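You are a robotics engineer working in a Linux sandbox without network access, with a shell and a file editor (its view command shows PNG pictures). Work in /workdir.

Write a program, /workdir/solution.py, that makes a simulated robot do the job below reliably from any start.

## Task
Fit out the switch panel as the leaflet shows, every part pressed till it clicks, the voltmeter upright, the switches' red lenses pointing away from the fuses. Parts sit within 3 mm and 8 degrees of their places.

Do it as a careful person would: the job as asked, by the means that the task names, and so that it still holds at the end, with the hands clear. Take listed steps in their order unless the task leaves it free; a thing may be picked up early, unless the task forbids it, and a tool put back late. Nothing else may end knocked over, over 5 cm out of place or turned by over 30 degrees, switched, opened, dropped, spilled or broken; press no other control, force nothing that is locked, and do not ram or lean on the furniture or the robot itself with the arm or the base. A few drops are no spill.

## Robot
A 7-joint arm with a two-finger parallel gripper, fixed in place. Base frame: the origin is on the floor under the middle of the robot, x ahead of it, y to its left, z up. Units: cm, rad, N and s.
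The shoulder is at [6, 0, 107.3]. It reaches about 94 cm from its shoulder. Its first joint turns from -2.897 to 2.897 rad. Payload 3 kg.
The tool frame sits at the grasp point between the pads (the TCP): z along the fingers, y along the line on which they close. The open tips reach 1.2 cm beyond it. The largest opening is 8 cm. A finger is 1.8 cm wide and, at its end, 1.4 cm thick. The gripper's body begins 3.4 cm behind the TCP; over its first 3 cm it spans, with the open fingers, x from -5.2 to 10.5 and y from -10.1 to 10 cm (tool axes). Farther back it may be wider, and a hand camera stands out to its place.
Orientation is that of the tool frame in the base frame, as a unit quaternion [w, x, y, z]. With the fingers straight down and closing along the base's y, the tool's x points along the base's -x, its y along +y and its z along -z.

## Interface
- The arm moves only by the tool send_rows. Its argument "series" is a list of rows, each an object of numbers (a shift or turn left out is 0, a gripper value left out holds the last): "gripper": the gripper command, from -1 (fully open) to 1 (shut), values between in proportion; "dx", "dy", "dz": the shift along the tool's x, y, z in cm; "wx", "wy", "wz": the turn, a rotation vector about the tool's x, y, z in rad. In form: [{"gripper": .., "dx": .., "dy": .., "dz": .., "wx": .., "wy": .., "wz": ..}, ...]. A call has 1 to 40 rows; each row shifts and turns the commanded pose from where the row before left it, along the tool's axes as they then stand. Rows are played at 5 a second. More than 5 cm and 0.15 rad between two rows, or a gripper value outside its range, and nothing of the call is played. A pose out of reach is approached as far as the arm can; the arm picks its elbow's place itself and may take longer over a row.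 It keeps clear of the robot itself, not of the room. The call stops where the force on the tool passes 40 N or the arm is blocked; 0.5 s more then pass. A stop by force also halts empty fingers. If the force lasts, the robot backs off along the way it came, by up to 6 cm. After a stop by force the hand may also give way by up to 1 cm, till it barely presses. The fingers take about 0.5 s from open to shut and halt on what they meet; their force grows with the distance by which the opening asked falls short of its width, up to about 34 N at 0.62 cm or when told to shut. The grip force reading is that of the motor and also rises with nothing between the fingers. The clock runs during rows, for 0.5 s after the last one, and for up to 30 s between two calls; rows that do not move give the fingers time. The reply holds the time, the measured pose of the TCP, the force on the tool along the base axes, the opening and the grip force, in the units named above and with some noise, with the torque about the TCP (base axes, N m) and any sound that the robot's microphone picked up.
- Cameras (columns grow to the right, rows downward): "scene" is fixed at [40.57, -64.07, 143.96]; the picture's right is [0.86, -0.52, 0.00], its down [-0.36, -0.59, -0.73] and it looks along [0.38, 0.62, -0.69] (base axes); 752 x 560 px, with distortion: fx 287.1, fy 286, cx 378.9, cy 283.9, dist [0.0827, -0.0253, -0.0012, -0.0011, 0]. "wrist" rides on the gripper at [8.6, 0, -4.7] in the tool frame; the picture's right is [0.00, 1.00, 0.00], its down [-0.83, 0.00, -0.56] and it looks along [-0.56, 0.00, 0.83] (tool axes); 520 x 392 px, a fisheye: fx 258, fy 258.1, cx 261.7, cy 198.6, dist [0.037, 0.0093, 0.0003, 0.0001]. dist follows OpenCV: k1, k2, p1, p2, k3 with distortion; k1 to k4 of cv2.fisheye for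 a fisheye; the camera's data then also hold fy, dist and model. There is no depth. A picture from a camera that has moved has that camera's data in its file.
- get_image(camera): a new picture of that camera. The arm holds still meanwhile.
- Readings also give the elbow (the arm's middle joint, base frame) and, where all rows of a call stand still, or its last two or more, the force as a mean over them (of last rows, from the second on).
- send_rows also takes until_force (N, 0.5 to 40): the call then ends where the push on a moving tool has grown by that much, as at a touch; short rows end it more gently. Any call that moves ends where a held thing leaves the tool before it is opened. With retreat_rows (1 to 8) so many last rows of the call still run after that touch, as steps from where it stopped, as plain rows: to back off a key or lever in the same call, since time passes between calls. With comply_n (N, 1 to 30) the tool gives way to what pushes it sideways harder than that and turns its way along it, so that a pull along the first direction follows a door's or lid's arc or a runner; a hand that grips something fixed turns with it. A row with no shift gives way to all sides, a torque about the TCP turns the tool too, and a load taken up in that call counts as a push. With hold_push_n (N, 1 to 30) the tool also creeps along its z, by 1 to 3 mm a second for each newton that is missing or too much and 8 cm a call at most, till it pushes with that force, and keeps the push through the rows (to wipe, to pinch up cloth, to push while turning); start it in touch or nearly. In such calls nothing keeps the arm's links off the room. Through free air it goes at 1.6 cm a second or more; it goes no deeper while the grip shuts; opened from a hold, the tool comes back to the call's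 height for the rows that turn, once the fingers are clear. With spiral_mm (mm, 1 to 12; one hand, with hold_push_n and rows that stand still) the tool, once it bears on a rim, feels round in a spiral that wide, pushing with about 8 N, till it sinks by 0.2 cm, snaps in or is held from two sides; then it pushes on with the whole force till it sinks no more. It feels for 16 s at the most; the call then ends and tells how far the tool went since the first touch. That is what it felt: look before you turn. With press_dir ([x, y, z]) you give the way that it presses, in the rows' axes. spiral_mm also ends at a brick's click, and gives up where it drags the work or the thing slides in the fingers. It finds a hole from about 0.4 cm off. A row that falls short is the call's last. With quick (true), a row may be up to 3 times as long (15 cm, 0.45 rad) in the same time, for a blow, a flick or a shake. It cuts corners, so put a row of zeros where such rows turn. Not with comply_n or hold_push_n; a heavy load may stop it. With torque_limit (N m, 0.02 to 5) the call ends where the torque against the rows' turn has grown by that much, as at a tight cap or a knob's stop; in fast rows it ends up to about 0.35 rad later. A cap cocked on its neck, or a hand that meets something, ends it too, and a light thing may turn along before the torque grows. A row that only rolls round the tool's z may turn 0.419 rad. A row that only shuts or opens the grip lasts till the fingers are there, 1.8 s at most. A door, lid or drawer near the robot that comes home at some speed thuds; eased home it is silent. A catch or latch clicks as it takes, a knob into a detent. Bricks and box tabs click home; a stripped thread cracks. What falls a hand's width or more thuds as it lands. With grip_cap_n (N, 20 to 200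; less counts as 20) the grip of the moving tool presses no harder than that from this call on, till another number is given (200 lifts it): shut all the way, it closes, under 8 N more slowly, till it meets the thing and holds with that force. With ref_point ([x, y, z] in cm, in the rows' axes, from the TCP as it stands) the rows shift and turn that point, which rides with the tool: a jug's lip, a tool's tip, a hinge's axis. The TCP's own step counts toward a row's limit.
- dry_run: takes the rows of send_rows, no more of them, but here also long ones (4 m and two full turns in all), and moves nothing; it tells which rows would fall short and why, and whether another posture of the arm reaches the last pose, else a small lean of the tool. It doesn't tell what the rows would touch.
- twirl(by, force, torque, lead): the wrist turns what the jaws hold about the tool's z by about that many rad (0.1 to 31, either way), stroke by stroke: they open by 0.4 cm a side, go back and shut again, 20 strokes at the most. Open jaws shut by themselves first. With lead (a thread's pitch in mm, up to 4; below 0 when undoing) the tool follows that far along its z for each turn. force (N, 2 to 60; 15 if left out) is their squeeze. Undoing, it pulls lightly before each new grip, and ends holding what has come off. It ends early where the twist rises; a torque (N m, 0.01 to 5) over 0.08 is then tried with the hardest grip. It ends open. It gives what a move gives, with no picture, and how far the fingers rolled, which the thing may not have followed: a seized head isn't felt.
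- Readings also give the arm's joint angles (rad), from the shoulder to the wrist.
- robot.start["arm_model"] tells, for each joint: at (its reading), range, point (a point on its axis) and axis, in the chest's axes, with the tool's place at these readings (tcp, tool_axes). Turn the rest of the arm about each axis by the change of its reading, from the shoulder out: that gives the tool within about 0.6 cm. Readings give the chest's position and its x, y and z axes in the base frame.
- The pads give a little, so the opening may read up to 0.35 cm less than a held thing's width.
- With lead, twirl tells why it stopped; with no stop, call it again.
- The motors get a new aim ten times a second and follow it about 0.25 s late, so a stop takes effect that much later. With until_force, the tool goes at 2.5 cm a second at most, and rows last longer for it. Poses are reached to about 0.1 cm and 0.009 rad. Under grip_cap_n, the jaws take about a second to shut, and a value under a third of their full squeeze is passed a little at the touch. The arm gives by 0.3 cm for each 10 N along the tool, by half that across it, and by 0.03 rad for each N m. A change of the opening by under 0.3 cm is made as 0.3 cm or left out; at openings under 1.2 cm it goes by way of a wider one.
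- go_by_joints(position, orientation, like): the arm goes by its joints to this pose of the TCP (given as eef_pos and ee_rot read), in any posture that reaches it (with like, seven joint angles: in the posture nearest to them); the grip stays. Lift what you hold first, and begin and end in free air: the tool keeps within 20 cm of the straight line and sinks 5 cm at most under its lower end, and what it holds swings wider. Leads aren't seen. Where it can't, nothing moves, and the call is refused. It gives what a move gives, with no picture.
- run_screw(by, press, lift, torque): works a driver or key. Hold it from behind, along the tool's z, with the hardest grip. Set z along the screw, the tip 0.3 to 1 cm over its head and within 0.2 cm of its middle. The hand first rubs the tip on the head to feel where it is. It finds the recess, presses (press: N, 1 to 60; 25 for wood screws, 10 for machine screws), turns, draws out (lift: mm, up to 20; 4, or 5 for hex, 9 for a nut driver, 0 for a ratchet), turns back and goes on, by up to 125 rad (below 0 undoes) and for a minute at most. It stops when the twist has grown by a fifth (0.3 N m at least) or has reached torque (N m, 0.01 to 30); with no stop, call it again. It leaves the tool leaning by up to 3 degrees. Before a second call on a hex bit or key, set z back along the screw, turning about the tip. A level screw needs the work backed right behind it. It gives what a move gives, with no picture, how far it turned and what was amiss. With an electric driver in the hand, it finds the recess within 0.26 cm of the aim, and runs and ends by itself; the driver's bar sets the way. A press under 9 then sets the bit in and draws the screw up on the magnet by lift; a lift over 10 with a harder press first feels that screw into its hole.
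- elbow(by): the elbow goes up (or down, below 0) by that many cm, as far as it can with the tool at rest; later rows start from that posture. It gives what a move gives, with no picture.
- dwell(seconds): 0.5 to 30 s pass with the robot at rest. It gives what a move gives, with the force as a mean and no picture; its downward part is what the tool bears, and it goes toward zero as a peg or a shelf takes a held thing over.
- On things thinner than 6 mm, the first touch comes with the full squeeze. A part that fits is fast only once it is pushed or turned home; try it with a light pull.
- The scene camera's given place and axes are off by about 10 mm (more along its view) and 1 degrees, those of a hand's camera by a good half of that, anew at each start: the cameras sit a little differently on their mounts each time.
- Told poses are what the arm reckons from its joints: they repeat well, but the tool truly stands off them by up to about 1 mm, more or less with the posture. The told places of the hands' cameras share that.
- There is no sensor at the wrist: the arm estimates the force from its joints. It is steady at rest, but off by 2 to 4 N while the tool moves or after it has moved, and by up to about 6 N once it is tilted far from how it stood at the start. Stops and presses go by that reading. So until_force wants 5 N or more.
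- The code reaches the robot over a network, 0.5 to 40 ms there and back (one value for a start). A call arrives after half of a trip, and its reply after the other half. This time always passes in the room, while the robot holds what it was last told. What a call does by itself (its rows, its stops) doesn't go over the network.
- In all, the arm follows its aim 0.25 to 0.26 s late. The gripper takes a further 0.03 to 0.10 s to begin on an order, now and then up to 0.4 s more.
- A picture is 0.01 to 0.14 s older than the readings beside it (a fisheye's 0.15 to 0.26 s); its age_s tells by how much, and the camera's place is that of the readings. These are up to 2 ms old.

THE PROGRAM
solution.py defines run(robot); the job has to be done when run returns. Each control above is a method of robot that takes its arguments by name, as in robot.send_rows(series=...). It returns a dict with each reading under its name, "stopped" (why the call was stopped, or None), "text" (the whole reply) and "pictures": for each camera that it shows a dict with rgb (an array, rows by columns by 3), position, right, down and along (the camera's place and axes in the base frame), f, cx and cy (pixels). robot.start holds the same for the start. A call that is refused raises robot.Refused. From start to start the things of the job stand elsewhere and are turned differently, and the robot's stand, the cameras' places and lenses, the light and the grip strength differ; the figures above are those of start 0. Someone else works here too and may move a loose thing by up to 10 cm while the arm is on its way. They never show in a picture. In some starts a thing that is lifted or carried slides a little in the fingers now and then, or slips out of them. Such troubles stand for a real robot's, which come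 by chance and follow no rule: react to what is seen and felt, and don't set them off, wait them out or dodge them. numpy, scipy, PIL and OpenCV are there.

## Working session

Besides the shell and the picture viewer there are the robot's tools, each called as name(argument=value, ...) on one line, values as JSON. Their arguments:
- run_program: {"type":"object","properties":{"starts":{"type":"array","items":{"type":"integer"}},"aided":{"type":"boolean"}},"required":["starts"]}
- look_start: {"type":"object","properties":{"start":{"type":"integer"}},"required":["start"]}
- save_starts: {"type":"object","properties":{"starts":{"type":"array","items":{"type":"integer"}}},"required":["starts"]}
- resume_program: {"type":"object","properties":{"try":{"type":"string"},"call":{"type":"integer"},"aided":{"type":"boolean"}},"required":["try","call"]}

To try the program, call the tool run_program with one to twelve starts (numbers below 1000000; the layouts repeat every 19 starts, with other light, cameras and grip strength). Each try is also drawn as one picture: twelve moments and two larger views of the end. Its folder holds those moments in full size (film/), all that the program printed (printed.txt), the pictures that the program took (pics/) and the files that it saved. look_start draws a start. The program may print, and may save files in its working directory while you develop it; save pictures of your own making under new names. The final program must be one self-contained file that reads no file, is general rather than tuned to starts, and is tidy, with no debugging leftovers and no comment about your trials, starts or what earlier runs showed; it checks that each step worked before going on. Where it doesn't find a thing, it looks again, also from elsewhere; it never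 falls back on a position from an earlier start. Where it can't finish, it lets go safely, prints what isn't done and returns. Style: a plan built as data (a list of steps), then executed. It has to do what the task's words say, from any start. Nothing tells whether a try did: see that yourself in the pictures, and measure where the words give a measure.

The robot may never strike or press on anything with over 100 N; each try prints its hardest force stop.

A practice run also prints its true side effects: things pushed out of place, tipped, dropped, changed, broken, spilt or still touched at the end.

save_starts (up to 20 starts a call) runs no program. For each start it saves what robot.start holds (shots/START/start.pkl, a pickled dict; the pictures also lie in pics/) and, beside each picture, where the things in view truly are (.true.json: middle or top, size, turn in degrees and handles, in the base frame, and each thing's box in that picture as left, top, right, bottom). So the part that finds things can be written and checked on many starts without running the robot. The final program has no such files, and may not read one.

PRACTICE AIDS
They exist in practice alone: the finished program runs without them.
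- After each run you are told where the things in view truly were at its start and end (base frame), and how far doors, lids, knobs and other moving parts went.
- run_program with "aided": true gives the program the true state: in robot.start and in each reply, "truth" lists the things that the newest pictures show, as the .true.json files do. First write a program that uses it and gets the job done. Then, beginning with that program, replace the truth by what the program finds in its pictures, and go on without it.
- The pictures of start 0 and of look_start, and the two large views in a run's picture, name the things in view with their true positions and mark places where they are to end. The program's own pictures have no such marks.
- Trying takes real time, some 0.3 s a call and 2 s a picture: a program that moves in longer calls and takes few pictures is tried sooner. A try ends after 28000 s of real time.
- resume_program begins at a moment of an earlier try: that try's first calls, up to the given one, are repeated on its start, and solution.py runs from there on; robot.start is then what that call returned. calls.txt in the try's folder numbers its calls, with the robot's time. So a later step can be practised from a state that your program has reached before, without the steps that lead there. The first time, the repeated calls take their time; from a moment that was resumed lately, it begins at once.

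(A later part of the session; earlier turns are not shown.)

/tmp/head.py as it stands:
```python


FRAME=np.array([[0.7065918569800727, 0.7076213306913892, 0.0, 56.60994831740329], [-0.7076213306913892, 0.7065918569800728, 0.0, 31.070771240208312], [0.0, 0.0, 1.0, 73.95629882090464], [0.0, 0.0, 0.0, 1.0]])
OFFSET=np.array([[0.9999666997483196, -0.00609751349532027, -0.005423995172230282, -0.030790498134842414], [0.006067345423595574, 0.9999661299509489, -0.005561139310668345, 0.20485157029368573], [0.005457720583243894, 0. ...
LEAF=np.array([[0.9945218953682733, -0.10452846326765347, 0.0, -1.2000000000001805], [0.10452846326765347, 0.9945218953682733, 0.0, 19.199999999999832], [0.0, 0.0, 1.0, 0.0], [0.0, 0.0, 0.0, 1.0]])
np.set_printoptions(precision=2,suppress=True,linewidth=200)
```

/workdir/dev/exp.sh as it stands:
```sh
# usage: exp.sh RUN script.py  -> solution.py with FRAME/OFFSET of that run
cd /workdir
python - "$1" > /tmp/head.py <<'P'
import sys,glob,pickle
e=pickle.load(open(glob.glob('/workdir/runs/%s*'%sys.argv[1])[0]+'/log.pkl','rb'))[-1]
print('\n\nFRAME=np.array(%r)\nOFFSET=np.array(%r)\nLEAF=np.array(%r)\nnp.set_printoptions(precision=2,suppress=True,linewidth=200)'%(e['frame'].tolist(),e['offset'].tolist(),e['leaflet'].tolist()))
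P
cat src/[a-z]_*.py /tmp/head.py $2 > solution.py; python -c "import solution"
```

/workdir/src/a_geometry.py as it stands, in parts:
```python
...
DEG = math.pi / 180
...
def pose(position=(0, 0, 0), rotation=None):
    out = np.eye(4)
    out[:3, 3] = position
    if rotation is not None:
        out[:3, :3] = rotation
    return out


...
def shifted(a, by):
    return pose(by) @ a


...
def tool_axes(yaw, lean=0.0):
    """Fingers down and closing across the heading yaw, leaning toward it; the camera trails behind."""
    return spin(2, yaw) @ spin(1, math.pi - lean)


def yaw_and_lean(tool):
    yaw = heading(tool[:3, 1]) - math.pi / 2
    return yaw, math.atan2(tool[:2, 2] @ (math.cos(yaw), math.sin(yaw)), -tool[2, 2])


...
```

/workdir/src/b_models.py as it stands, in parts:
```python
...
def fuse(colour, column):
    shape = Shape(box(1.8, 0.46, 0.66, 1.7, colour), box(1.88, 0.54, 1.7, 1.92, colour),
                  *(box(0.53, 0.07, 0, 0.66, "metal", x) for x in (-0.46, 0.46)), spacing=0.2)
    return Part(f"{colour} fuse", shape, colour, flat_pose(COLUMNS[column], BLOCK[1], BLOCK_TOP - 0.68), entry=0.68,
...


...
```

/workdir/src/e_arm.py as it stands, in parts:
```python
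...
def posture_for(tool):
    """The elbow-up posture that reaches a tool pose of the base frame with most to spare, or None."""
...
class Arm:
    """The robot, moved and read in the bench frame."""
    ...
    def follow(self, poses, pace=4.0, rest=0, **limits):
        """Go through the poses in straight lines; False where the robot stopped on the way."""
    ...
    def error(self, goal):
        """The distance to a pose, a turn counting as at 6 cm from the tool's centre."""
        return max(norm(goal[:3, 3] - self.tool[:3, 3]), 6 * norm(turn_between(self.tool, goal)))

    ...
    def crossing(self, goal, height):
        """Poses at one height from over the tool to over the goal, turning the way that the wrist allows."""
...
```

```bash
cd /workdir; cat > /tmp/e.py <<'E'
def run(robot):
    arm=Arm(robot); arm.frame=FRAME; p=fuse('red',1)
    goal=shifted(p.seat@pose((0,-1.33,1.91),tool_axes(90*DEG,42.3*DEG)),3.4*Z)
    print(np.array(arm.joints),posture_for(arm.measured).joints,posture_for(FRAME@goal).joints)
    path=arm.crossing(goal,10); print(len(path))
    for i in range(0,len(path),4):
        arm.follow([path[i]]); q=posture_for(FRAME@path[i])
        print(i,np.array(yaw_and_lean(path[i]))/DEG,'%.1f'%arm.error(path[i]),np.array(arm.joints),q and q.joints)
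E
sh dev/exp.sh 017 /tmp/e.py
```

```text
(no output)
```

resume_program(try="017_start1", call=753)

```text
start 1: the program ran to its end; ended at 925 s after 10 calls; force stops 0; side effects: blade fuse red is still touched; picture: runs/021_start1/film.png
truly, at the start (base frame, cm): battery voltmeter middle [29.6, 34.7, 75.4], turned 74.0 degrees; round charger middle [56.1, 48.0, 75.7], turned -14.0 degrees; yellow rocker switch middle [73.0, 19.9, 75.2], turned -106.0 degrees; green rocker switch middle [81.9, 21.4, 75.2], turned -144.0 degrees; white rocker switch middle [66.7, 3.2, 75.2], turned -65.0 degrees; orange blade fuse middle [49.0, 48.7, 74.3], turned -101.0 degrees; red blade fuse middle [43.3, 49.8, 74.3], turned -114.0 degrees; blue blade fuse middle [68.5, 37.7, 74.3], turned 144.0 degrees; clear fuse cover middle [56.2, 14.1, 75.2], turned -41.0 degrees; black dust cap middle [34.9, 46.1, 75.0], turned 25.0 degrees; switch panel fascia middle [56.6, 31.1, 78.2], turned -45.0 degrees
truly, at the end (base frame, cm): battery voltmeter middle [54.0, 37.6, 77.7], turned -45.0 degrees; round charger middle [50.3, 33.9, 77.5], turned -43.0 degrees; yellow rocker switch middle [57.7, 33.4, 77.9], turned -45.0 degrees; green rocker switch middle [60.5, 30.6, 77.9], turned -45.0 degrees; white rocker switch middle [63.4, 27.8, 77.9], turned -45.0 degrees; orange blade fuse middle [49.0, 48.7, 74.3], turned -101.0 degrees; red blade fuse middle [50.2, 35.9, 82.6], turned 23.0 degrees; blue blade fuse middle [59.3, 23.6, 79.4], turned 135.0 degrees; clear fuse cover middle [56.2, 14.1, 75.2], turned -41.0 degrees; black dust cap middle [34.9, 46.1, 75.0], turned 25.0 degrees; switch panel fascia middle [56.6, 31.2, 78.2], turned -45.0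 degrees; leaflet middle [74.7, 52.9, 87.3], turned -38.0 degrees
[ 0.74  0.84  0.4   1.81 -1.39  1.1  -0.66] [ 1.13  0.79 -0.04  1.83 -1.11  0.87 -0.73] [ 0.58  0.4  -0.07  2.22  2.36  0.28 -2.56]
38
0 [-158.58  -44.88] 0.1 [ 0.7   0.65  0.45  1.89 -1.29  1.13 -0.75] [ 1.15  0.59 -0.05  1.91 -1.04  0.91 -0.84]
4 [-131.71  -35.45] 0.1 [ 0.5   0.52  0.45  2.1  -1.5   0.65 -1.03] [ 1.    0.48 -0.09  2.11 -1.3   0.44 -1.09]
8 [-104.83  -26.03] 0.1 [ 0.3   0.52  0.47  2.16 -1.45  0.28 -1.63] [ 0.73  0.47  0.02  2.19 -1.18  0.11 -1.77]
12 [-77.96 -16.6 ] 0.1 [-0.05  0.63  0.76  2.19 -0.99  0.36 -2.65] [ 0.44  0.45  0.31  2.27 -0.31  0.17 -3.14]
16 [-51.09  -7.18] 0.0 [-0.24  0.73  0.96  2.13 -0.88  0.64 -3.32] [ 1.7   0.73 -0.97  2.11  1.07  0.77  1.71]
20 [-24.21   2.25] 0.1 [-0.43  1.04  1.24  2.04 -1.22  1.11 -3.64] [ 1.42  0.56 -0.7   2.11  0.53  0.66  1.57]
24 [ 2.66 11.67] 2.6 [-0.53  1.52  1.5   2.03 -1.59  1.54 -3.64] [ 1.01  0.43 -0.33  2.19 -0.13  0.52  1.57]
28 [29.53 21.1 ] 5.5 [-0.53  1.52  1.5   2.03 -1.59  1.54 -3.64] [ 0.77  0.39 -0.18  2.28 -0.74  0.32  1.57]
32 [56.41 30.52] 8.5 [-0.53  1.52  1.5   2.03 -1.59  1.54 -3.64] [ 1.29  0.58 -0.51  2.2   1.71 -0.07 -1.02]
36 [83.28 39.94] 11.5 [-0.53  1.52  1.5   2.03 -1.59  1.54 -3.64] [ 1.09  0.46 -0.52  2.23  2.36  0.29 -2.28]
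```

```bash
cd /workdir; ls; wc -l src/*.py dev/*; cat src/a_geometry.py src/b_models.py
```

```text
dev
pics
runs
shots
solution.py
src
start0
    199 src/a_geometry.py
    139 src/b_models.py
    169 src/c_view.py
    216 src/d_find.py
    208 src/e_arm.py
    138 src/f_plan.py
    301 src/g_job.py
     48 dev/P2.pkl
     15 dev/align.py
     28 dev/ba.py
     95 dev/base.py
      1 dev/build.sh
     11 dev/cal.pkl
     49 dev/collect.py
   4823 dev/cols.pkl
      9 dev/crop.py
     17 dev/dbgplan.py
     11 dev/e1.py
     14 dev/e10.py
     20 dev/e2.py
     27 dev/e3.py
     20 dev/e4.py
     18 dev/e5.py
     28 dev/e6.py
     16 dev/e7.py
     19 dev/e8.py
     14 dev/e9.py
     25 dev/evalplan.py
     22 dev/evalsearch.py
      8 dev/exp.sh
      1 dev/found0.pkl
      4 dev/found1.pkl
      6 dev/found10.pkl
      2 dev/found11.pkl
      3 dev/found12.pkl
      3 dev/found13.pkl
      1 dev/found14.pkl
      5 dev/found15.pkl
      2 dev/found16.pkl
      4 dev/found17.pkl
      4 dev/found18.pkl
      3 dev/found2.pkl
      5 dev/found3.pkl
      2 dev/found4.pkl
      3 dev/found5.pkl
      2 dev/found6.pkl
      2 dev/found7.pkl
      4 dev/found8.pkl
      5 dev/found9.pkl
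     42 dev/kin.py
     52 dev/lib.py
     16 dev/mont.py
     12 dev/ortho.py
   2953 dev/poses.pkl
      9 dev/t1.py
     10 dev/t2.py
     38 dev/t3.py
     10 dev/t4.py
     24 dev/t5.py
     58 dev/trace.py
     27 dev/vis0.py
  10020 total
"""Fit out the switch panel as its leaflet shows.

Lengths are in cm, angles in rad, forces in N; a pose is a 4 x 4 matrix. Once the panel is found, all
work is done in the bench frame: its origin lies on the bench top under the middle of the fascia, x runs
to the right along the panel, y away from its front edge and z up.
"""
import functools
import itertools
import math
from dataclasses import dataclass, field

import cv2
import numpy as np
from scipy.ndimage import gaussian_filter1d
from scipy.spatial.transform import Rotation

DEG = math.pi / 180
X, Y, Z = np.eye(3)


# ---------------------------------------------------------------- poses

def spin(axis, angle):
    """Rotation matrices about a coordinate axis (0, 1 or 2), for one angle or an array of them."""
    angle = np.asarray(angle, float)
    i, j = (axis + 1) % 3, (axis + 2) % 3
    out = np.zeros(angle.shape + (3, 3))
    out[..., axis, axis] = 1
    out[..., i, i] = out[..., j, j] = np.cos(angle)
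    out[..., j, i] = np.sin(angle)
    out[..., i, j] = -np.sin(angle)
    return out


def pose(position=(0, 0, 0), rotation=None):
    out = np.eye(4)
    out[:3, 3] = position
    if rotation is not None:
        out[:3, :3] = rotation
    return out


def flat_pose(x, y, z=0.0, yaw=0.0):
    return pose((x, y, z), spin(2, yaw))


def small_pose(six):
    return pose(six[:3], cv2.Rodrigues(np.array(six[3:6], float))[0])


def inverse(a):
    return pose(-a[:3, :3].T @ a[:3, 3], a[:3, :3].T)


def carry(a, points):
    return np.asarray(points, float) @ a[:3, :3].T + a[:3, 3]


def shifted(a, by):
    return pose(by) @ a


def turned_about(a, point, rotation):
    return pose(point, rotation) @ pose(-np.asarray(point)) @ a


def turn_between(a, b):
    """The rotation vector from pose a to pose b, in the axes of a."""
    return Rotation.from_matrix(a[:3, :3].T @ b[:3, :3]).as_rotvec()


def norm(v):
    return np.linalg.norm(v, axis=-1)


def unit(v):
    return v / (norm(v)[..., None] + 1e-12)


def heading(v):
    return math.atan2(v[1], v[0])


def wrap(angle, period=2 * math.pi):
    return (angle + period / 2) % period - period / 2


def tool_axes(yaw, lean=0.0):
    """Fingers down and closing across the heading yaw, leaning toward it; the camera trails behind."""
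    return spin(2, yaw) @ spin(1, math.pi - lean)


def yaw_and_lean(tool):
    yaw = heading(tool[:3, 1]) - math.pi / 2
    return yaw, math.atan2(tool[:2, 2] @ (math.cos(yaw), math.sin(yaw)), -tool[2, 2])


# ---------------------------------------------------------------- shapes

# How each paint looks against the bench top around it: the logarithms of its brightness and of its red and
# blue over its green, then how much each of them varies.
LOOKS = {
    "bench": (-0.05, 0.00, 0.00, 0.22, 0.035, 0.035),
    "hand": (0.00, 0.00, 0.00, 1.00, 0.200, 0.200),
    "wood": (0.25, 0.27, -0.37, 0.35, 0.080, 0.170),
    "navy": (-0.95, 0.04, 0.33, 0.35, 0.130, 0.180),
    "grey": (0.08, 0.09, 0.00, 0.28, 0.040, 0.035),
    "black": (-1.30, 0.15, -0.05, 0.35, 0.140, 0.160),
    "white": (0.52, 0.14, -0.05, 0.25, 0.045, 0.040),
    "yellow": (0.33, 0.32, -1.85, 0.28, 0.070, 0.450),
    "green": (-0.22, -1.22, -0.73, 0.27, 0.320, 0.160),
    "orange": (0.12, 0.59, -1.45, 0.22, 0.070, 0.350),
    "red": (-0.43, 1.45, -0.25, 0.25, 0.450, 0.200),
    "blue": (-0.33, -0.87, 0.60, 0.22, 0.270, 0.090),
    "metal": (0.00, 0.10, -0.06, 0.30, 0.080, 0.080),
    "display": (0.33, 0.01, -0.18, 0.20, 0.040, 0.040),
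    "port": (-0.45, -0.15, 0.27, 0.40, 0.220, 0.180),
    "clear": (0.05, 0.01, 0.00, 0.10, 0.030, 0.030),
}
MEAN_LOOK, LOOK_SPREAD = np.hsplit(np.float32(list(LOOKS.values())), 2)
PAINT = {name: number for number, name in enumerate(LOOKS)}


def prism(outline, low, high, paint, axis=2):
    """A convex outline drawn out along a coordinate axis: (one ring of corners, the other, paint)."""
    rings = [np.roll(np.c_[outline, np.full(len(outline), end)], axis + 1, axis=1) for end in (low, high)]
    return rings[0], rings[1], paint


def box(width, depth, low, high, paint, x=0.0, y=0.0):
    corners = np.array([(-1, -1), (1, -1), (1, 1), (-1, 1)]) * (width / 2, depth / 2) + (x, y)
    return prism(corners, low, high, paint)


def drum(diameter, low, high, paint, x=0.0, y=0.0):
    angles = np.arange(24) * math.pi / 12
    return prism(np.c_[np.cos(angles), np.sin(angles)] * diameter / 2 + (x, y), low, high, paint)


def moved(solid, by):
    return carry(by, solid[0]), carry(by, solid[1]), solid[2]


class Shape:
    """A union of painted convex prisms, with points along their edges for matching to a picture."""

    def __init__(self, *solids, spacing=0.3):
        self.solids = solids
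        self.paints = np.array([PAINT[paint] for _, _, paint in solids])
        self.corners = np.concatenate([np.r_[low, high] for low, high, _ in solids])
        self.low, self.high = self.corners.min(0), self.corners.max(0)
        self.middle = (self.low + self.high) / 2
        self.radius = norm(self.corners - self.middle).max()
        normals, offsets, points, tangents = [], [], [], []
        for low, high, _ in solids:
            along = unit(high[0] - low[0])
            faces = np.r_[unit(np.cross(np.roll(low, -1, 0) - low, along)), [along, along]]
            anchors = np.r_[low, [low[0], high[0]]]
            faces *= np.sign(((anchors - np.r_[low, high].mean(0)) * faces).sum(1))[:, None]
            normals.append(faces)
            offsets.append((faces * anchors).sum(1))
            ends = [(high, np.roll(high, -1, 0))]
            if norm(high[0] - low[0]) > 0.05:
                ends += [(low, np.roll(low, -1, 0)), (low, high)]
            for a, b in (edge for pair in ends for edge in zip(*pair)):
                count = max(1, int(norm(b - a) / spacing) - 1)
                points.append(a + np.outer(np.arange(1, count + 1) / (count + 1), b - a))
                tangents.append(np.tile(unit(b - a), (count, 1)))
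        self.first_face = np.cumsum([0] + [len(n) for n in normals[:-1]])
        self.normals, self.offsets = np.concatenate(normals), np.concatenate(offsets)
        self.points, self.tangents = np.concatenate(points), np.concatenate(tangents)

    def cast(self, eye, rays):
        """Depth and paint of what each ray meets first; the depth is infinite where it meets nothing."""
        slope = (self.normals @ rays.T).astype(np.float32)
        slope[slope == 0] = 1e-9
        depth = (self.offsets - self.normals @ eye).astype(np.float32)[:, None] / slope
        enter = np.maximum.reduceat(np.where(slope < 0, depth, -np.inf), self.first_face)
        leave = np.minimum.reduceat(np.where(slope > 0, depth, np.inf), self.first_face)
        enter[(enter > leave) | (enter < 0)] = np.inf
        return enter.min(0), self.paints[enter.argmin(0)]

    def gap(self, points):
        """How far each point lies outside the shape at least; negative inside."""
        outside = self.normals @ points.T - self.offsets[:, None]
        return np.maximum.reduceat(outside, self.first_face).min(0)


def first_hit(things, eye, rays):
    """Depth and paint of what each ray meets first among (shape, pose) pairs, else of the bench."""
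    size, rays = rays.shape[:-1], rays.reshape(-1, 3)
    depth, paint = np.full(len(rays), np.inf), np.full(len(rays), PAINT["bench"])
    for shape, at in things:
        near = np.flatnonzero(norm(np.cross(rays, carry(at, shape.middle) - eye)) < shape.radius)
        if len(near):
            hit, colour = shape.cast(carry(inverse(at), eye), rays[near] @ at[:3, :3])
            first = hit < depth[near]
            depth[near[first]], paint[near[first]] = hit[first], colour[first]
    return depth.reshape(size), paint.reshape(size)


# ---------------------------------------------------------------- the kit

BENCH_HEIGHT = 74.0
FASCIA = (21.0, 11.5)
FASCIA_TOP, BLOCK_TOP = 4.3, 5.1
BLOCK = (3.2, -3.4, 11.2, 2.2)
COLUMNS = (-0.8, 3.2, 7.2)
METER_HOLE, CHARGER_HOLE, ROCKER_ROW = (-6.4, 2.7), (-6.4, -2.5), 2.4

CRADLE = Shape(box(23.5, 14.0, 0, 4.05, "wood"), box(26.8, 15.0, 0, 0.3, "wood"),
               box(*FASCIA, 4.05, FASCIA_TOP - 0.002, "wood"))
FACE = Shape(box(FASCIA[0] + 0.08, FASCIA[1] + 0.08, FASCIA_TOP - 0.002, FASCIA_TOP - 0.001, "navy"),
             box(4.58, 2.7, FASCIA_TOP - 0.001, FASCIA_TOP, "wood", *METER_HOLE),
             drum(2.92, FASCIA_TOP - 0.001, FASCIA_TOP, "wood", *CHARGER_HOLE),
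             *(box(2.19, 3.8, FASCIA_TOP - 0.001, FASCIA_TOP, "wood", x, ROCKER_ROW) for x in COLUMNS),
             box(*BLOCK[2:], FASCIA_TOP, BLOCK_TOP, "grey", *BLOCK[:2]), spacing=0.45)
LEAFLET = Shape(prism([(0, 0), (15, 26.5), (19.5, 0)], -21, 21, "white", axis=0), spacing=2.0)
RACK = Shape(box(14.0, 3.1, 0, 1.2, "wood", -8.6, -13.5))

# Space that the hand keeps out of: the neighbouring work places, the extraction pipe and the wall.
KEEP_OUT = (box(16, 4.8, 0, 3.2, "hand", -41, -11), box(2.4, 6.6, 0, 10.2, "hand", -35.5, -13.3),
            drum(3.8, 0, 5.3, "hand", -42), box(16, 18, 0, 6, "hand", -54, 2), prism([(12, 0), (27, 26.5), (32, 0)], -82, -39, "hand", axis=0),
            box(6, 15, 0, 2.5, "hand", 41.5, 3), box(20, 21, 0, 10.5, "hand", 53, 3), box(20, 24, 0, 27, "hand", 62, 27),
            box(19, 24, 20, 70, "hand", 32.5, 30), box(80, 2, 0, 40, "hand", 0, 41))


@dataclass(eq=False)
class Grip:
    """Two opposite faces of a part that the pads can take."""
    across: np.ndarray
    width: float
    centre: np.ndarray      # where the tool's centre is best put
    flaw: float = 0.0
    rough: bool = False     # the part may turn as the fingers close


def round_grips(width, height, flaw=0.0):
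    return [Grip(spin(2, angle * DEG) @ X, width, height * Z, flaw) for angle in range(0, 180, 15)]


@dataclass(eq=False)
class Part:
    """A part of the kit. Its frame has the origin under its middle, and z up when it is fitted."""
    name: str
    shape: Shape
    paint: str              # what tells it from the other parts
    seat: np.ndarray        # its pose in the panel
    entry: float            # how far above its seat it meets the rim that guides it
    grips: list
    press: tuple            # for the fingertips to press it home: their opening, the hand's heading, the face's height
    rests: tuple            # the ways it can lie, as (axis, degrees) from upright; the usual ones first
    usual: int = 1
    symmetry: int = 1       # how many turns about z look and fit alike
    slant: float = 0.0      # how far the hand may lean while it fits the part
    short: float = 0.0      # how far above its seat the hand has to let go of it
    pose: np.ndarray = None
    fitted: bool = False

    def resting(self, rest, x=0.0, y=0.0, yaw=0.0, floor=0.0):
        """Its pose when it lies that way with its middle over x, y."""
        rotation = spin(2, yaw) @ spin(rest[0], rest[1] * DEG)
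        middle, lowest = rotation @ self.shape.middle, (self.shape.corners @ rotation[2]).min()
        return pose((x - middle[0], y - middle[1], floor - lowest), rotation)

    def lowest(self, at):
        return carry(at, self.shape.corners)[:, 2].min()

    @property
    def middle(self):
        return carry(self.pose, self.shape.middle)


UPRIGHT, UPSIDE_DOWN = (0, 0), (0, 180)


def voltmeter():
    shape = Shape(box(4.48, 2.58, 0, 2.0, "black"), box(4.88, 2.96, 2.0, 2.78, "black"),
                  box(4.0, 1.9, 2.78, 2.79, "display", y=0.21), box(0.28, 0.28, 2.78, 2.79, "red", 1.82, -1.1))
    return Part("voltmeter", shape, "display", flat_pose(*METER_HOLE, FASCIA_TOP - 2.0), entry=2.0,
                grips=[Grip(X, 4.88, 2.4 * Z), Grip(Y, 2.96, 2.4 * Z, 0.3), Grip(Z, 2.78, 1.4 * Z, 0.5)], press=(4.0, 90 * DEG, 2.78),
                rests=(UPRIGHT, (0, 82.4), (0, -82.4), (1, 83), (1, -83), UPSIDE_DOWN))


def charger():
    shape = Shape(drum(2.86, 0, 2.45, "grey"), drum(3.68, 2.45, 3.41, "grey"),
                  *(box(1.38, 0.62, 3.41, 3.42, "port", y=y) for y in (-0.5, 0.5)))
    return Part("charger", shape, "port", flat_pose(*CHARGER_HOLE, FASCIA_TOP - 2.5), entry=2.5,
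                grips=round_grips(3.68, 2.9) + [Grip(Z, 3.41, 1.7 * Z, 0.5)], press=(1.6, 90 * DEG, 3.41),
                rests=(UPRIGHT, (0, 79.8), (1, 79.8), UPSIDE_DOWN), symmetry=2)


def rocker(colour, column):
    shape = Shape(box(2.08, 3.68, 0.04, 2.45, "black"), box(2.36, 4.34, 2.45, 3.22, colour),
                  prism([(-1.78, 3.22), (1.78, 3.22), (1.78, 3.75), (-1.78, 3.48)], -0.9, 0.9, colour, axis=0),
                  prism([(0, 3.22), (1.78, 3.22), (1.78, 3.98), (0, 3.59)], -0.9, 0.9, colour, axis=0),
                  prism([(0.95, 3.7), (1.55, 3.7), (1.55, 3.96), (0.95, 3.83)], -0.55, 0.55, "red", axis=0))
    return Part(f"{colour} switch", shape, colour, flat_pose(COLUMNS[column], ROCKER_ROW, FASCIA_TOP - 2.4), entry=2.4,
                grips=[Grip(Y, 4.34, 2.7 * Z), Grip(X, 2.36, 2.7 * Z, 1.0), Grip(Z, 3.7, 1.9 * Z, 1.0)], press=(3.8, 0, 3.22),
                rests=((1, 85.1), (1, -85.1), UPRIGHT, (0, 80.3), (0, -80.3), (0, 171)), usual=3)


def fuse(colour, column):
    shape = Shape(box(1.8, 0.46, 0.66, 1.7, colour), box(1.88, 0.54, 1.7, 1.92, colour),
                  *(box(0.53, 0.07, 0, 0.66, "metal", x) for x in (-0.46, 0.46)), spacing=0.2)
    return Part(f"{colour} fuse", shape, colour, flat_pose(COLUMNS[column], BLOCK[1], BLOCK_TOP - 0.68), entry=0.68,
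                grips=[Grip(X, 1.82, 1.85 * Z), Grip(Y, 0.5, 1.3 * Z), Grip(Z, 1.92, 0.96 * Z, 0.7)], press=(0.0, 90 * DEG, 1.92),
                rests=((0, 87.3), (1, 87.3), UPSIDE_DOWN), symmetry=2, slant=43 * DEG, short=0.4)


def dust_cap():
    shape = Shape(drum(4.42, 0, 1.1, "black"), drum(2.1, 1.1, 2.1, "black"))
    return Part("dust cap", shape, "black", flat_pose(*CHARGER_HOLE, FASCIA_TOP + 0.08), entry=0.85,
                grips=round_grips(2.1, 2.55) + round_grips(4.42, 0.55, 1.0), press=(0.0, 90 * DEG, 2.1),
                rests=(UPRIGHT, UPSIDE_DOWN, (0, 143.5)), symmetry=24)


def cover():
    return Part("fuse cover", Shape(box(11.7, 2.72, 0, 2.48, "clear")), "clear", flat_pose(*BLOCK[:2], FASCIA_TOP),
                entry=0.8, grips=[Grip(Y, 2.72, 2.3 * Z)], press=(0.0, 90 * DEG, 2.48), rests=(UPRIGHT,), symmetry=2)


# ---------------------------------------------------------------- the hand

FINGERTIP = 1.2


@functools.cache
def finger_shape(opening):
    outlines = ([(0, 1.2), (1.4, 1.2), (1.4, -0.6), (0, -0.6)], [(0.2, -0.6), (1.4, -0.6), (3.0, -3.4), (0.2, -3.4)])
    return Shape(*(prism((np.array(outline) + (opening / 2, 0)) * (side, 1), -half, half, "hand", axis=0)
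                   for outline, half in zip(outlines, (0.9, 1.05)) for side in (-1, 1)), spacing=0.6)


HAND_BODY = Shape(prism([(-3.4, -2), (-3.4, 2), (-6, 3.2), (-10, 3.2), (-10, -3.2), (-6, -3.2)], -10.2, 10.2, "hand", 1),
                  prism([(-4.5, -5.2), (-4.5, 0), (-10, 0), (-10, -5.2)], -4, 4, "hand", 1),
                  prism([(-4.5, 7), (-4.5, 8.9), (-6, 10.5), (-9, 10.5), (-12, 3), (-7, 3)], -2.2, 2.2, "hand", 1),
                  drum(10.5, -30, -10, "hand"), spacing=1.5)
```

```bash
cd /workdir; cat src/c_view.py src/d_find.py
```

```text
# ---------------------------------------------------------------- pictures

def look_of(rgb):
    """Logarithms of the brightness and of red and blue over green."""
    red, green, blue = np.moveaxis(np.log(np.maximum(rgb, 0) + 10), -1, 0)
    return np.stack([np.log(np.maximum(rgb @ np.float32([0.3, 0.55, 0.15]), 0) + 10), red - green, blue - green], -1)


class View:
    """A picture with its lens, the pose that it was taken from and the things that may hide a part in it."""

    def __init__(self, picture):
        axes = Rotation.from_matrix(np.array([picture[key] for key in ("right", "down", "along")]).T)
        self.told = self.pose = pose(picture["position"], axes.as_matrix())
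        self.rgb = np.asarray(picture["rgb"], np.float32)
        self.light = (self.rgb / 255) ** 2.2
        self.focal = np.array([picture["f"], picture.get("fy", picture["f"])])
        self.centre = np.array([picture["cx"], picture["cy"]]) - 0.5
        self.dist = np.r_[picture.get("dist", []), np.zeros(5)]
        self.fisheye = picture.get("model") == "fisheye"
        self.hand, self.bench = [], None

    @property
    def eye(self):
        return self.pose[:3, 3]

    def aim(self, height):
        """Where the picture's middle meets a level plane."""
        return self.eye + self.pose[:3, 2] * (height - self.eye[2]) / self.pose[2, 2]

    def pixels(self, points):
        """Where points appear in the picture; far outside it for those beyond the lens's field."""
        local = (points - self.eye) @ self.pose[:3, :3]
        side, k = local[..., :2], self.dist
        angle = np.arctan2(norm(side), local[..., 2])
        if self.fisheye:
            flat = unit(side) * (angle * np.polyval([k[3], k[2], k[1], k[0], 1], angle ** 2))[..., None]
        else:
            slope = np.tan(np.minimum(angle, 1.1))
            flat = unit(side) * (slope * np.polyval([k[4], k[1], k[0], 1], slope ** 2))[..., None]
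        return np.where((angle < 1.05)[..., None], self.centre + self.focal * flat, -99.0)

    def covers(self, pixels):
        return ((pixels > 2) & (pixels < np.array(self.rgb.shape[1::-1]) - 3)).all(-1)

    def colours(self, pixels):
        return cv2.remap(self.rgb, pixels.astype(np.float32), None, cv2.INTER_LINEAR)


def level_grid(low, high, height, step):
    """Points of a level plane as a picture: x along the columns, y along the rows."""
    x, y = np.meshgrid(np.arange(low[0], high[0] + step / 2, step), np.arange(low[1], high[1] + step / 2, step))
    return np.stack([x, y, np.full_like(x, height)], -1)


def find_panel(view, low, high, height, step, yaws):
    """The best match of the dark fascia in its wooden rim, from -1 to 1, and the bench frame that it gives."""
    grid = level_grid(low, high, height + FASCIA_TOP, step)
    pixels = view.pixels(grid)
    light = np.log(view.colours(pixels) + 10)
    warmth, brightness = light[..., 0] - light[..., 2], light.mean(-1)
    reach = math.ceil(15 / step)
    around = level_grid([-reach * step] * 2, [reach * step] * 2, 0, step)
    best = -1, None
    for yaw in yaws:
        x, y, _ = np.moveaxis(around @ spin(2, yaw), -1, 0)
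        outside = np.maximum(abs(x) - FASCIA[0] / 2, abs(y) - FASCIA[1] / 2)
        rim = outside > 0
        block = (abs(x - BLOCK[0]) < BLOCK[2] / 2) & (abs(y - BLOCK[1]) < BLOCK[3] / 2)
        holes = (abs(y - 2.5) < 1.6) & (abs(x) < 8.5)
        mask = (outside < 1.2).astype(np.float32)
        score = 0
        for image, pattern in ((warmth, rim + 0.25 * block + 0.3 * holes), (brightness, rim + 0.8 * block)):
            area = mask.sum()
            pattern = (pattern - (pattern * mask).sum() / area) * mask
            mean, square = (cv2.filter2D(image ** power, -1, mask / area) for power in (1, 2))
            spread = np.sqrt(np.maximum(square - mean ** 2, 0) + 0.01)
            score = score + cv2.filter2D(image, -1, pattern / math.sqrt((pattern ** 2).sum() * area)) / spread / 2
        score[~view.covers(pixels)] = -1
        at = np.unravel_index(score.argmax(), score.shape)
        if score[at] > best[0]:
            best = score[at], flat_pose(*grid[at][:2], height, yaw)
    return best


# ---------------------------------------------------------------- fitting edges

EDGE_WEIGHTS = np.array([0.6, 1.0, 1.0])


def find_edges(view, shape, at, others, reach):
    """For the shape's points on visible borders between two paints, the nearest such border in the picture.

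    Gives those points, the pixels found, the directions across the borders and whether each was found.
    """
    points, tangents = carry(at, shape.points), shape.tangents @ at[:3, :3].T
    rays, distance = unit(points - view.eye), norm(points - view.eye)
    aside = unit(np.cross(rays, tangents)) * 1.2 / view.focal[0]
    depth, paint = first_hit([(shape, at), *others, *view.hand], view.eye,
                             np.array([rays - aside, rays + aside, rays + aside / 50]))
    pixels = view.pixels(points)
    seen = ((paint[0] != paint[1]) & (depth[2] > distance - 0.08) & (paint != PAINT["hand"]).all(0)
            & (abs((rays * tangents).sum(1)) < 0.95) & view.covers(pixels))
    if not seen.any():
        return np.zeros((0, 3)), np.zeros((0, 2)), np.zeros((0, 2)), np.zeros(0, bool)
    pixels = pixels[seen]
    along = unit(view.pixels(points[seen] + 0.02 * tangents[seen]) - pixels)
    across = along[:, ::-1] * (-1, 1)
    expected = (MEAN_LOOK[paint[1, seen]] - MEAN_LOOK[paint[0, seen]]) * EDGE_WEIGHTS
    offsets = np.arange(-reach - 2, reach + 2.1, 0.25)
    line = pixels[:, None] + offsets[:, None] * across[:, None]
    light = sum(cv2.remap(view.light, np.float32(line + step * along[:, None]), None, cv2.INTER_CUBIC)
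                for step in (-1.3, 0, 1.3)).clip(0) / 3
    slope = norm(gaussian_filter1d(light, 2.5, axis=1, order=1))
    look = gaussian_filter1d(look_of(255 * light ** (1 / 2.2)), 2.0, axis=1) * EDGE_WEIGHTS
    step = look[:, 16:] - look[:, :-16]
    agreement = (step * unit(expected)[:, None]).sum(-1)
    strength = np.minimum(agreement / norm(expected)[:, None], 1) * (agreement > 0.45 * norm(step))
    before, slope, after, offsets = slope[:, 7:-9], slope[:, 8:-8], slope[:, 9:-7], offsets[8:-8]
    merit = (strength > 0.15) * (slope >= before) * (slope >= after) * np.sqrt(strength.clip(0) * slope)
    best = np.arange(len(pixels)), (merit * np.exp(-0.5 * (offsets / reach) ** 2)).argmax(1)
    peak = 0.125 * (before - after)[best] / np.minimum((before - 2 * slope + after)[best], -1e-9)
    return shape.points[seen], pixels + (offsets[best[1]] + peak.clip(-0.2, 0.2))[:, None] * across, across, merit[best] > 0


def fit_edges(views, shape, others, arrange, spreads, reaches):
    """Fit a few numbers to the edges in pictures; arrange(numbers) sets the views and gives the shape's pose.

    spreads tells how far from 0 each number may be. Gives the numbers and the share of the edges that agree.
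    """
    numbers, share = np.zeros(len(spreads)), 0.0
    for reach in reaches:
        at = arrange(numbers)
        edges = [find_edges(view, shape, at, others, reach) for view in views]
        found = np.concatenate([edge[3] for edge in edges])
        if found.sum() < 8:
            return numbers, 0.0

        def misses(trial):
            placed = arrange(trial)
            return np.concatenate([((view.pixels(carry(placed, points)) - pixels) * across).sum(1)
                                   for view, (points, pixels, across, _) in zip(views, edges)])[found]

        miss = misses(numbers)
        slopes = np.array([misses(numbers + 1e-4 * step) - miss for step in np.eye(len(numbers))]).T / 1e-4
        change, stiffness = np.zeros(len(numbers)), (2.0 / np.asarray(spreads)) ** 2
        for scale in np.array([1, 0.6, 0.4, 0.3, 0.25]) * reach:
            weighted = slopes.T / (1 + ((miss + slopes @ change) / scale) ** 2)
            change = -np.linalg.solve(weighted @ slopes + np.diag(stiffness), weighted @ miss + stiffness * numbers)
        numbers = numbers + change
        share = (abs(misses(numbers)) < 1.2).sum() / len(found)
    return numbers, share


def calibrate(views, frame):
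    """The bench frame and the hand camera's offset from its told place that fit all views of the empty panel."""
    hands = [[(shape, inverse(view.pose) @ at) for shape, at in view.hand] for view in views]

    def arrange(numbers):
        for view, hand in zip(views, hands):
            view.pose = inverse(frame @ flat_pose(*numbers[6:])) @ view.told @ small_pose(numbers)
            view.hand = [(shape, view.pose @ at) for shape, at in hand]
        return np.eye(4)

    spreads = (1.5, 1.5, 2.0, 0.03, 0.03, 0.03, 5, 5, 5, 0.2)
    numbers, share = fit_edges(views, FACE, [(CRADLE, np.eye(4))], arrange, spreads, (18, 18, 14, 11, 8, 6, 4, 3, 2, 2))
    return frame @ flat_pose(*numbers[6:]), small_pose(numbers), share


# ---------------------------------------------------------------- finding things

MAP_LOW, MAP_HIGH, MAP_STEP = np.array([-52.0, -28.0]), np.array([52.0, 38.0]), 0.4
MAP = level_grid(MAP_LOW, MAP_HIGH, 0.0, MAP_STEP)
PANEL = [(shape, np.eye(4)) for shape in (CRADLE, FACE, RACK)]


def on_map(image, points):
    return cv2.remap(image, np.float32((points[..., :2] - MAP_LOW) / MAP_STEP), None, cv2.INTER_LINEAR,
                     borderMode=cv2.BORDER_REPLICATE)


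def disc_mean(image, radius):
    size = 2 * round(radius / MAP_STEP) + 1
    disc = cv2.getStructuringElement(cv2.MORPH_ELLIPSE, (size, size)).astype(np.float32)
    return cv2.filter2D(np.float32(image), -1, disc / disc.sum())


def bench_look(view):
    """A map of how the bench top looks in this picture: the median around each place, and the median of all."""
    if view.bench is None:
        pixels = view.pixels(MAP)
        seen = view.covers(pixels) & np.isinf(first_hit(PANEL + view.hand, view.eye, unit(MAP - view.eye))[0])
        look = look_of(view.colours(pixels))
        cool = seen & (look[..., 1] < np.percentile(look[seen][:, 1], 25) + 0.08) if seen.any() else ~seen
        usual = np.median(look[cool], 0)
        neutral = np.indices(seen.shape).sum(0)[..., None] % 2 * 255
        coded = np.where(seen[..., None], ((look - usual) * (80, 200, 200) + 128).clip(1, 254), neutral)
        local = (cv2.medianBlur(np.uint8(coded.round()), 25) - 128.0) / (80, 200, 200)
        trusted = (disc_mean(seen, 5) > 0.2) & (local[..., 1] < 0.1) & (local[..., 2] > -0.08) & (abs(local[..., 0]) < 1.2)
        view.bench = np.float32(usual + local * trusted[..., None]), usual
    return view.bench


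def log_density(look, paint):
    spread = LOOK_SPREAD[paint]
    return -4 * np.log1p((((look - MEAN_LOOK[paint]) / spread) ** 2).sum(-1) / 5) - np.log(spread.prod(-1)) - 2.6


def evidence(view, grid, paints, others, rise):
    """For each paint, from -1 to 1, how much better it explains the picture at these points than what is known.

    Known things count as hiding a point where they stand more than rise over it.
    """
    pixels, rays = view.pixels(grid), unit(grid - view.eye)
    depth, backdrop = first_hit(others + view.hand, view.eye, rays)
    open_to_view = view.covers(pixels) & (view.eye[2] + np.minimum(depth, 1e3) * rays[..., 2] < grid[..., 2] + rise)
    look = look_of(view.colours(pixels)) - on_map(bench_look(view)[0], grid)
    known = np.logaddexp(log_density(look, backdrop), -3.5)
    gain = np.stack([log_density(look, paint) - known for paint in paints], -1)
    return np.float32(np.tanh(gain / 2.5) * open_to_view[..., None]), open_to_view


@dataclass
class Sighting:
    pose: np.ndarray
    support: float      # the evidence summed over the part's area
    colour: float       # the mean evidence for its telling paint
    edges: float        # the share of its edges that are found
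    exposed: float      # the share of it that is in view

    @property
    def merit(self):
        return min(self.colour, 0.7) + self.edges + 0.3 * self.exposed

    @property
    def credible(self):
        return self.colour > 0.2 and self.edges > 0.35 and self.exposed > 0.5


def window(view, part, middle, margin, step):
    """A level grid around a place that takes in the part as the camera sees it."""
    half = part.shape.radius * min(norm(view.eye - middle) / max(view.eye[2] - middle[2], 0.1), 2.5)
    count = math.ceil(half / step) + math.ceil(margin / step)
    return level_grid(middle[:2] - count * step, middle[:2] + count * step, middle[2], step)


def judge(view, part, at, others, edges):
    """How well the picture bears out the part at a pose."""
    grid = window(view, part, carry(at, part.shape.middle), 0, 0.1)
    depth, paint = first_hit([(part.shape, at)], view.eye, unit(grid - view.eye))
    inside, paints = np.isfinite(depth), np.unique(part.shape.paints)
    gain, open_to_view = evidence(view, grid[inside][None], paints, others, 1.0)
    gain = gain[0, np.arange(inside.sum()), np.searchsorted(paints, paint[inside])]
    telling = (paint[inside] == PAINT[part.paint]) & open_to_view[0]
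    return Sighting(at, gain.sum() * 0.01, gain[telling].mean() if telling.sum() > 10 else gain.mean() - 0.3,
                    edges, open_to_view.mean())


def refine(view, part, at, others, reaches=(4, 2.5, 2)):
    """The pose of a resting part, shifted and turned to fit the edges in the picture."""
    middle = carry(at, part.shape.middle)

    def arrange(numbers):
        return shifted(turned_about(at, middle, spin(2, numbers[2])), (*numbers[:2], 0))

    numbers, share = fit_edges([view], part.shape, others, arrange, (0.6, 0.6, 0.3), reaches)
    return judge(view, part, arrange(numbers), others, share)


def match_outline(view, part, place, margin, others, floor, step, yaws):
    """Score and pose of the best match of a clear box, which shows only as slight, sharp steps in brightness."""
    size, reach = part.shape.high - part.shape.low, math.ceil(part.shape.radius / step)
    around = level_grid([-reach * step] * 2, [reach * step] * 2, 0, step)
    span, smooth, slopes = margin + reach * step, cv2.GaussianBlur(view.rgb, (0, 0), 1.0), []
    ground = PAINT["navy" if floor >= FASCIA_TOP else "bench"]
    for height in (floor, floor + size[2]):
        grid = level_grid(place[:2] - span, place[:2] + span, height, step)
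        pixels, rays = view.pixels(grid), unit(grid - view.eye)
        look = look_of(cv2.remap(smooth, np.float32(pixels), None, cv2.INTER_LINEAR))
        plain = view.covers(pixels) & (first_hit(others + view.hand, view.eye, rays)[1] == ground)
        plain &= (abs(look - on_map(bench_look(view)[0], grid) - MEAN_LOOK[ground]) < LOOK_SPREAD[ground] + (0.9, 0.2, 0.25)).all(-1)
        plain = cv2.erode(np.uint8(plain), None, iterations=round(0.25 / step))[..., None]
        slope = np.stack(np.gradient(cv2.GaussianBlur(look[..., 0], (0, 0), 0.08 / step), step)[::-1], -1)
        slope = np.tanh(slope * 5) * plain
        slopes.append(np.tanh((slope - cv2.GaussianBlur(slope, (0, 0), 0.4 / step)) * 5) * plain)
    best = -math.inf, None
    for yaw in yaws:
        sides = []
        for quarter in range(4):
            axes = spin(2, yaw + quarter * math.pi / 2)
            (x, y, _), (depth, length) = np.moveaxis(around @ axes, -1, 0), np.roll(size[:2], quarter) / 2
            line = (1 - abs(x - depth) / step).clip(0) * (abs(y) < length - 0.1)
            foot, top = (cv2.filter2D(slope @ np.float32(-axes[:2, 0]), -1, line / line.sum()) for slope in slopes)
            faces_eye = (view.eye - grid) @ axes[:, 0] > depth
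            outer, inner = np.where(faces_eye, foot, top), np.where(faces_eye, top, foot)
            sides.append((np.maximum(outer, -0.6 * outer * (quarter % 2 == 0)) + 0.3 * abs(inner)) / 1.3)
        score = ((sum(sides) + 2 * np.minimum(sides[1], sides[3])) / 6)[reach:-reach, reach:-reach]
        if score.max() > best[0]:
            x, y, _ = grid[reach:-reach, reach:-reach].reshape(-1, 3)[score.argmax()]
            best = score.max(), part.resting(UPRIGHT, x, y, yaw, floor)
    return best


def match(view, part, place, margin, rests, others, floor=0.0):
    """The best sighting of the part within the margin of a place, resting in one of these ways."""
    if part.paint == "clear":
        _, at = match_outline(view, part, place, margin, others, floor, 0.2, np.arange(0, 180, 4) * DEG)
        yaws = heading(at[:2, 0]) + np.linspace(-3, 3, 9) * DEG
        score, at = match_outline(view, part, at[:3, 3], 0.4, others, floor, 0.07, yaws)
        return Sighting(at, score, score, score - 0.2, judge(view, part, at, others, 0).exposed)
    step = 0.11 if part.shape.radius < 2 else 0.2
    middle = carry(part.resting(rests[0], *place[:2], 0, floor), part.shape.middle)
    paints = np.unique(part.shape.paints)
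    gain, _ = evidence(view, window(view, part, middle, margin, step), paints, others, 1.0)
    rays = unit(window(view, part, middle, 0, step) - view.eye)
    guesses = {}
    for rest in rests:
        for yaw in np.arange(0, 360 / (part.symmetry if rest == UPRIGHT else 1), 10) * DEG:
            at = part.resting(rest, *place[:2], yaw, floor)
            depth, paint = first_hit([(part.shape, at)], view.eye, rays)
            scores = cv2.matchTemplate(gain, np.float32((paint[..., None] == paints) & np.isfinite(depth)[..., None]), cv2.TM_CCORR)
            _, score, _, corner = cv2.minMaxLoc(scores)
            guesses[rest, yaw] = score, shifted(at, (*(np.array(corner) - len(scores) // 2) * step, 0))
    chosen = []
    for rest, yaw in sorted(guesses, key=lambda key: -guesses[key][0]):
        distinct = all(rest != other or abs(wrap(yaw - other_yaw)) > 1 for other, other_yaw in chosen)
        if not chosen or distinct and len(chosen) < 3 and guesses[rest, yaw][0] > 0.8 * guesses[chosen[0]][0]:
            chosen.append((rest, yaw))
    sightings = [refine(view, part, guesses[key][1], others) for key in chosen]
    return max(sightings, key=lambda seen: seen.support + 0.05 * abs(seen.support) * seen.edges)


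def likely_places(view, part, others, floor=0.0):
    """Spots of the part's telling paint in a picture, as (strength, place)."""
    grid = MAP + (0, 0, floor + carry(part.resting(part.rests[0]), part.shape.middle)[2] * 1.4)
    gain = evidence(view, grid, [PAINT[part.paint], *np.unique(part.shape.paints)], others, 1.0)[0].clip(0)
    radii = {"black": 1.6, "display": 0.8}.get(part.paint, 0.5), min(0.55 * part.shape.radius, 2)
    telling, whole = ((disc_mean(image, radius) - disc_mean(image, 3 * radius)).clip(0)
                      for image, radius in zip((gain[..., 0], gain.max(-1)), radii))
    spots = np.sqrt(telling * whole) * (view.eye[2] / norm(grid - view.eye)).clip(0, 0.85)
    peaks = (spots == cv2.dilate(spots, np.ones((11, 11)))) & (spots > 0.06)
    return list(zip(spots[peaks], grid[peaks]))


def search(views, part, others, allowed, rests, floor=0.0):
    """Credible sightings of the part in the pictures, the best first; allowed tells where it may lie."""
    if part.paint == "clear":
        found = [match(view, part, view.aim(floor), 14, rests, others, floor) for view in views]
    else:
        spots = [(strength, place, view) for view in views
                 for strength, place in likely_places(view, part, others, floor) if allowed(place)]
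        tried, found = [], []
        for _, place, view in sorted(spots, key=lambda spot: -spot[0]):
            if len(tried) >= 8 or len(tried) >= 3 and any(seen.credible for seen in found):
                break
            if sum(norm(place - other) < 3 for other in tried) < 2:
                tried.append(place)
                found.append(match(view, part, place, part.shape.radius * 0.8 + 0.3, rests, others, floor))
    found = [seen for seen in found if seen.credible and allowed(carry(seen.pose, part.shape.middle))]
    return sorted(found, key=lambda seen: -seen.merit)


def find_leaflet(views):
    """The pose of the leaflet, from the line where its white sheet meets the bench; None where it isn't seen."""
    paper, count = np.zeros((2,) + MAP.shape[:2], np.float32)
    for view in views:
        pixels = view.pixels(MAP)
        seen = view.covers(pixels) & np.isinf(first_hit(PANEL + view.hand, view.eye, unit(MAP - view.eye))[0])
        look = look_of(view.colours(pixels)) - bench_look(view)[1]
        paper += seen * np.tanh((look[..., 0] + 4 * look[..., 1].clip(-0.2, 0.15) - 0.6) * 3)
        count += seen
    paper /= np.maximum(count, 2)
    around = level_grid((-24, -24), (24, 24), 0, MAP_STEP)
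    best = 0.3, None
    for yaw in np.arange(-30, 31, 2) * DEG:
        x, y, _ = np.moveaxis(around @ spin(2, yaw), -1, 0)
        sheet, before = (abs(x) < 21) & (y > 0) & (y < 1.5), (abs(x) < 21) & (y < 0) & (y > -1.5)
        beside = (abs(abs(x) - 22.3) < 1) & (abs(y - 0.5) < 1)
        pattern = sheet / sheet.sum() - 0.8 * before / before.sum() - 0.2 * beside / beside.sum()
        score = cv2.filter2D(paper, -1, pattern / 2, borderType=cv2.BORDER_CONSTANT) * (MAP[..., 1] > 7) * (abs(MAP[..., 0]) < 30)
        if score.max() > best[0]:
            best = score.max(), flat_pose(*MAP.reshape(-1, 3)[score.argmax()], yaw)
    return best[1]
```

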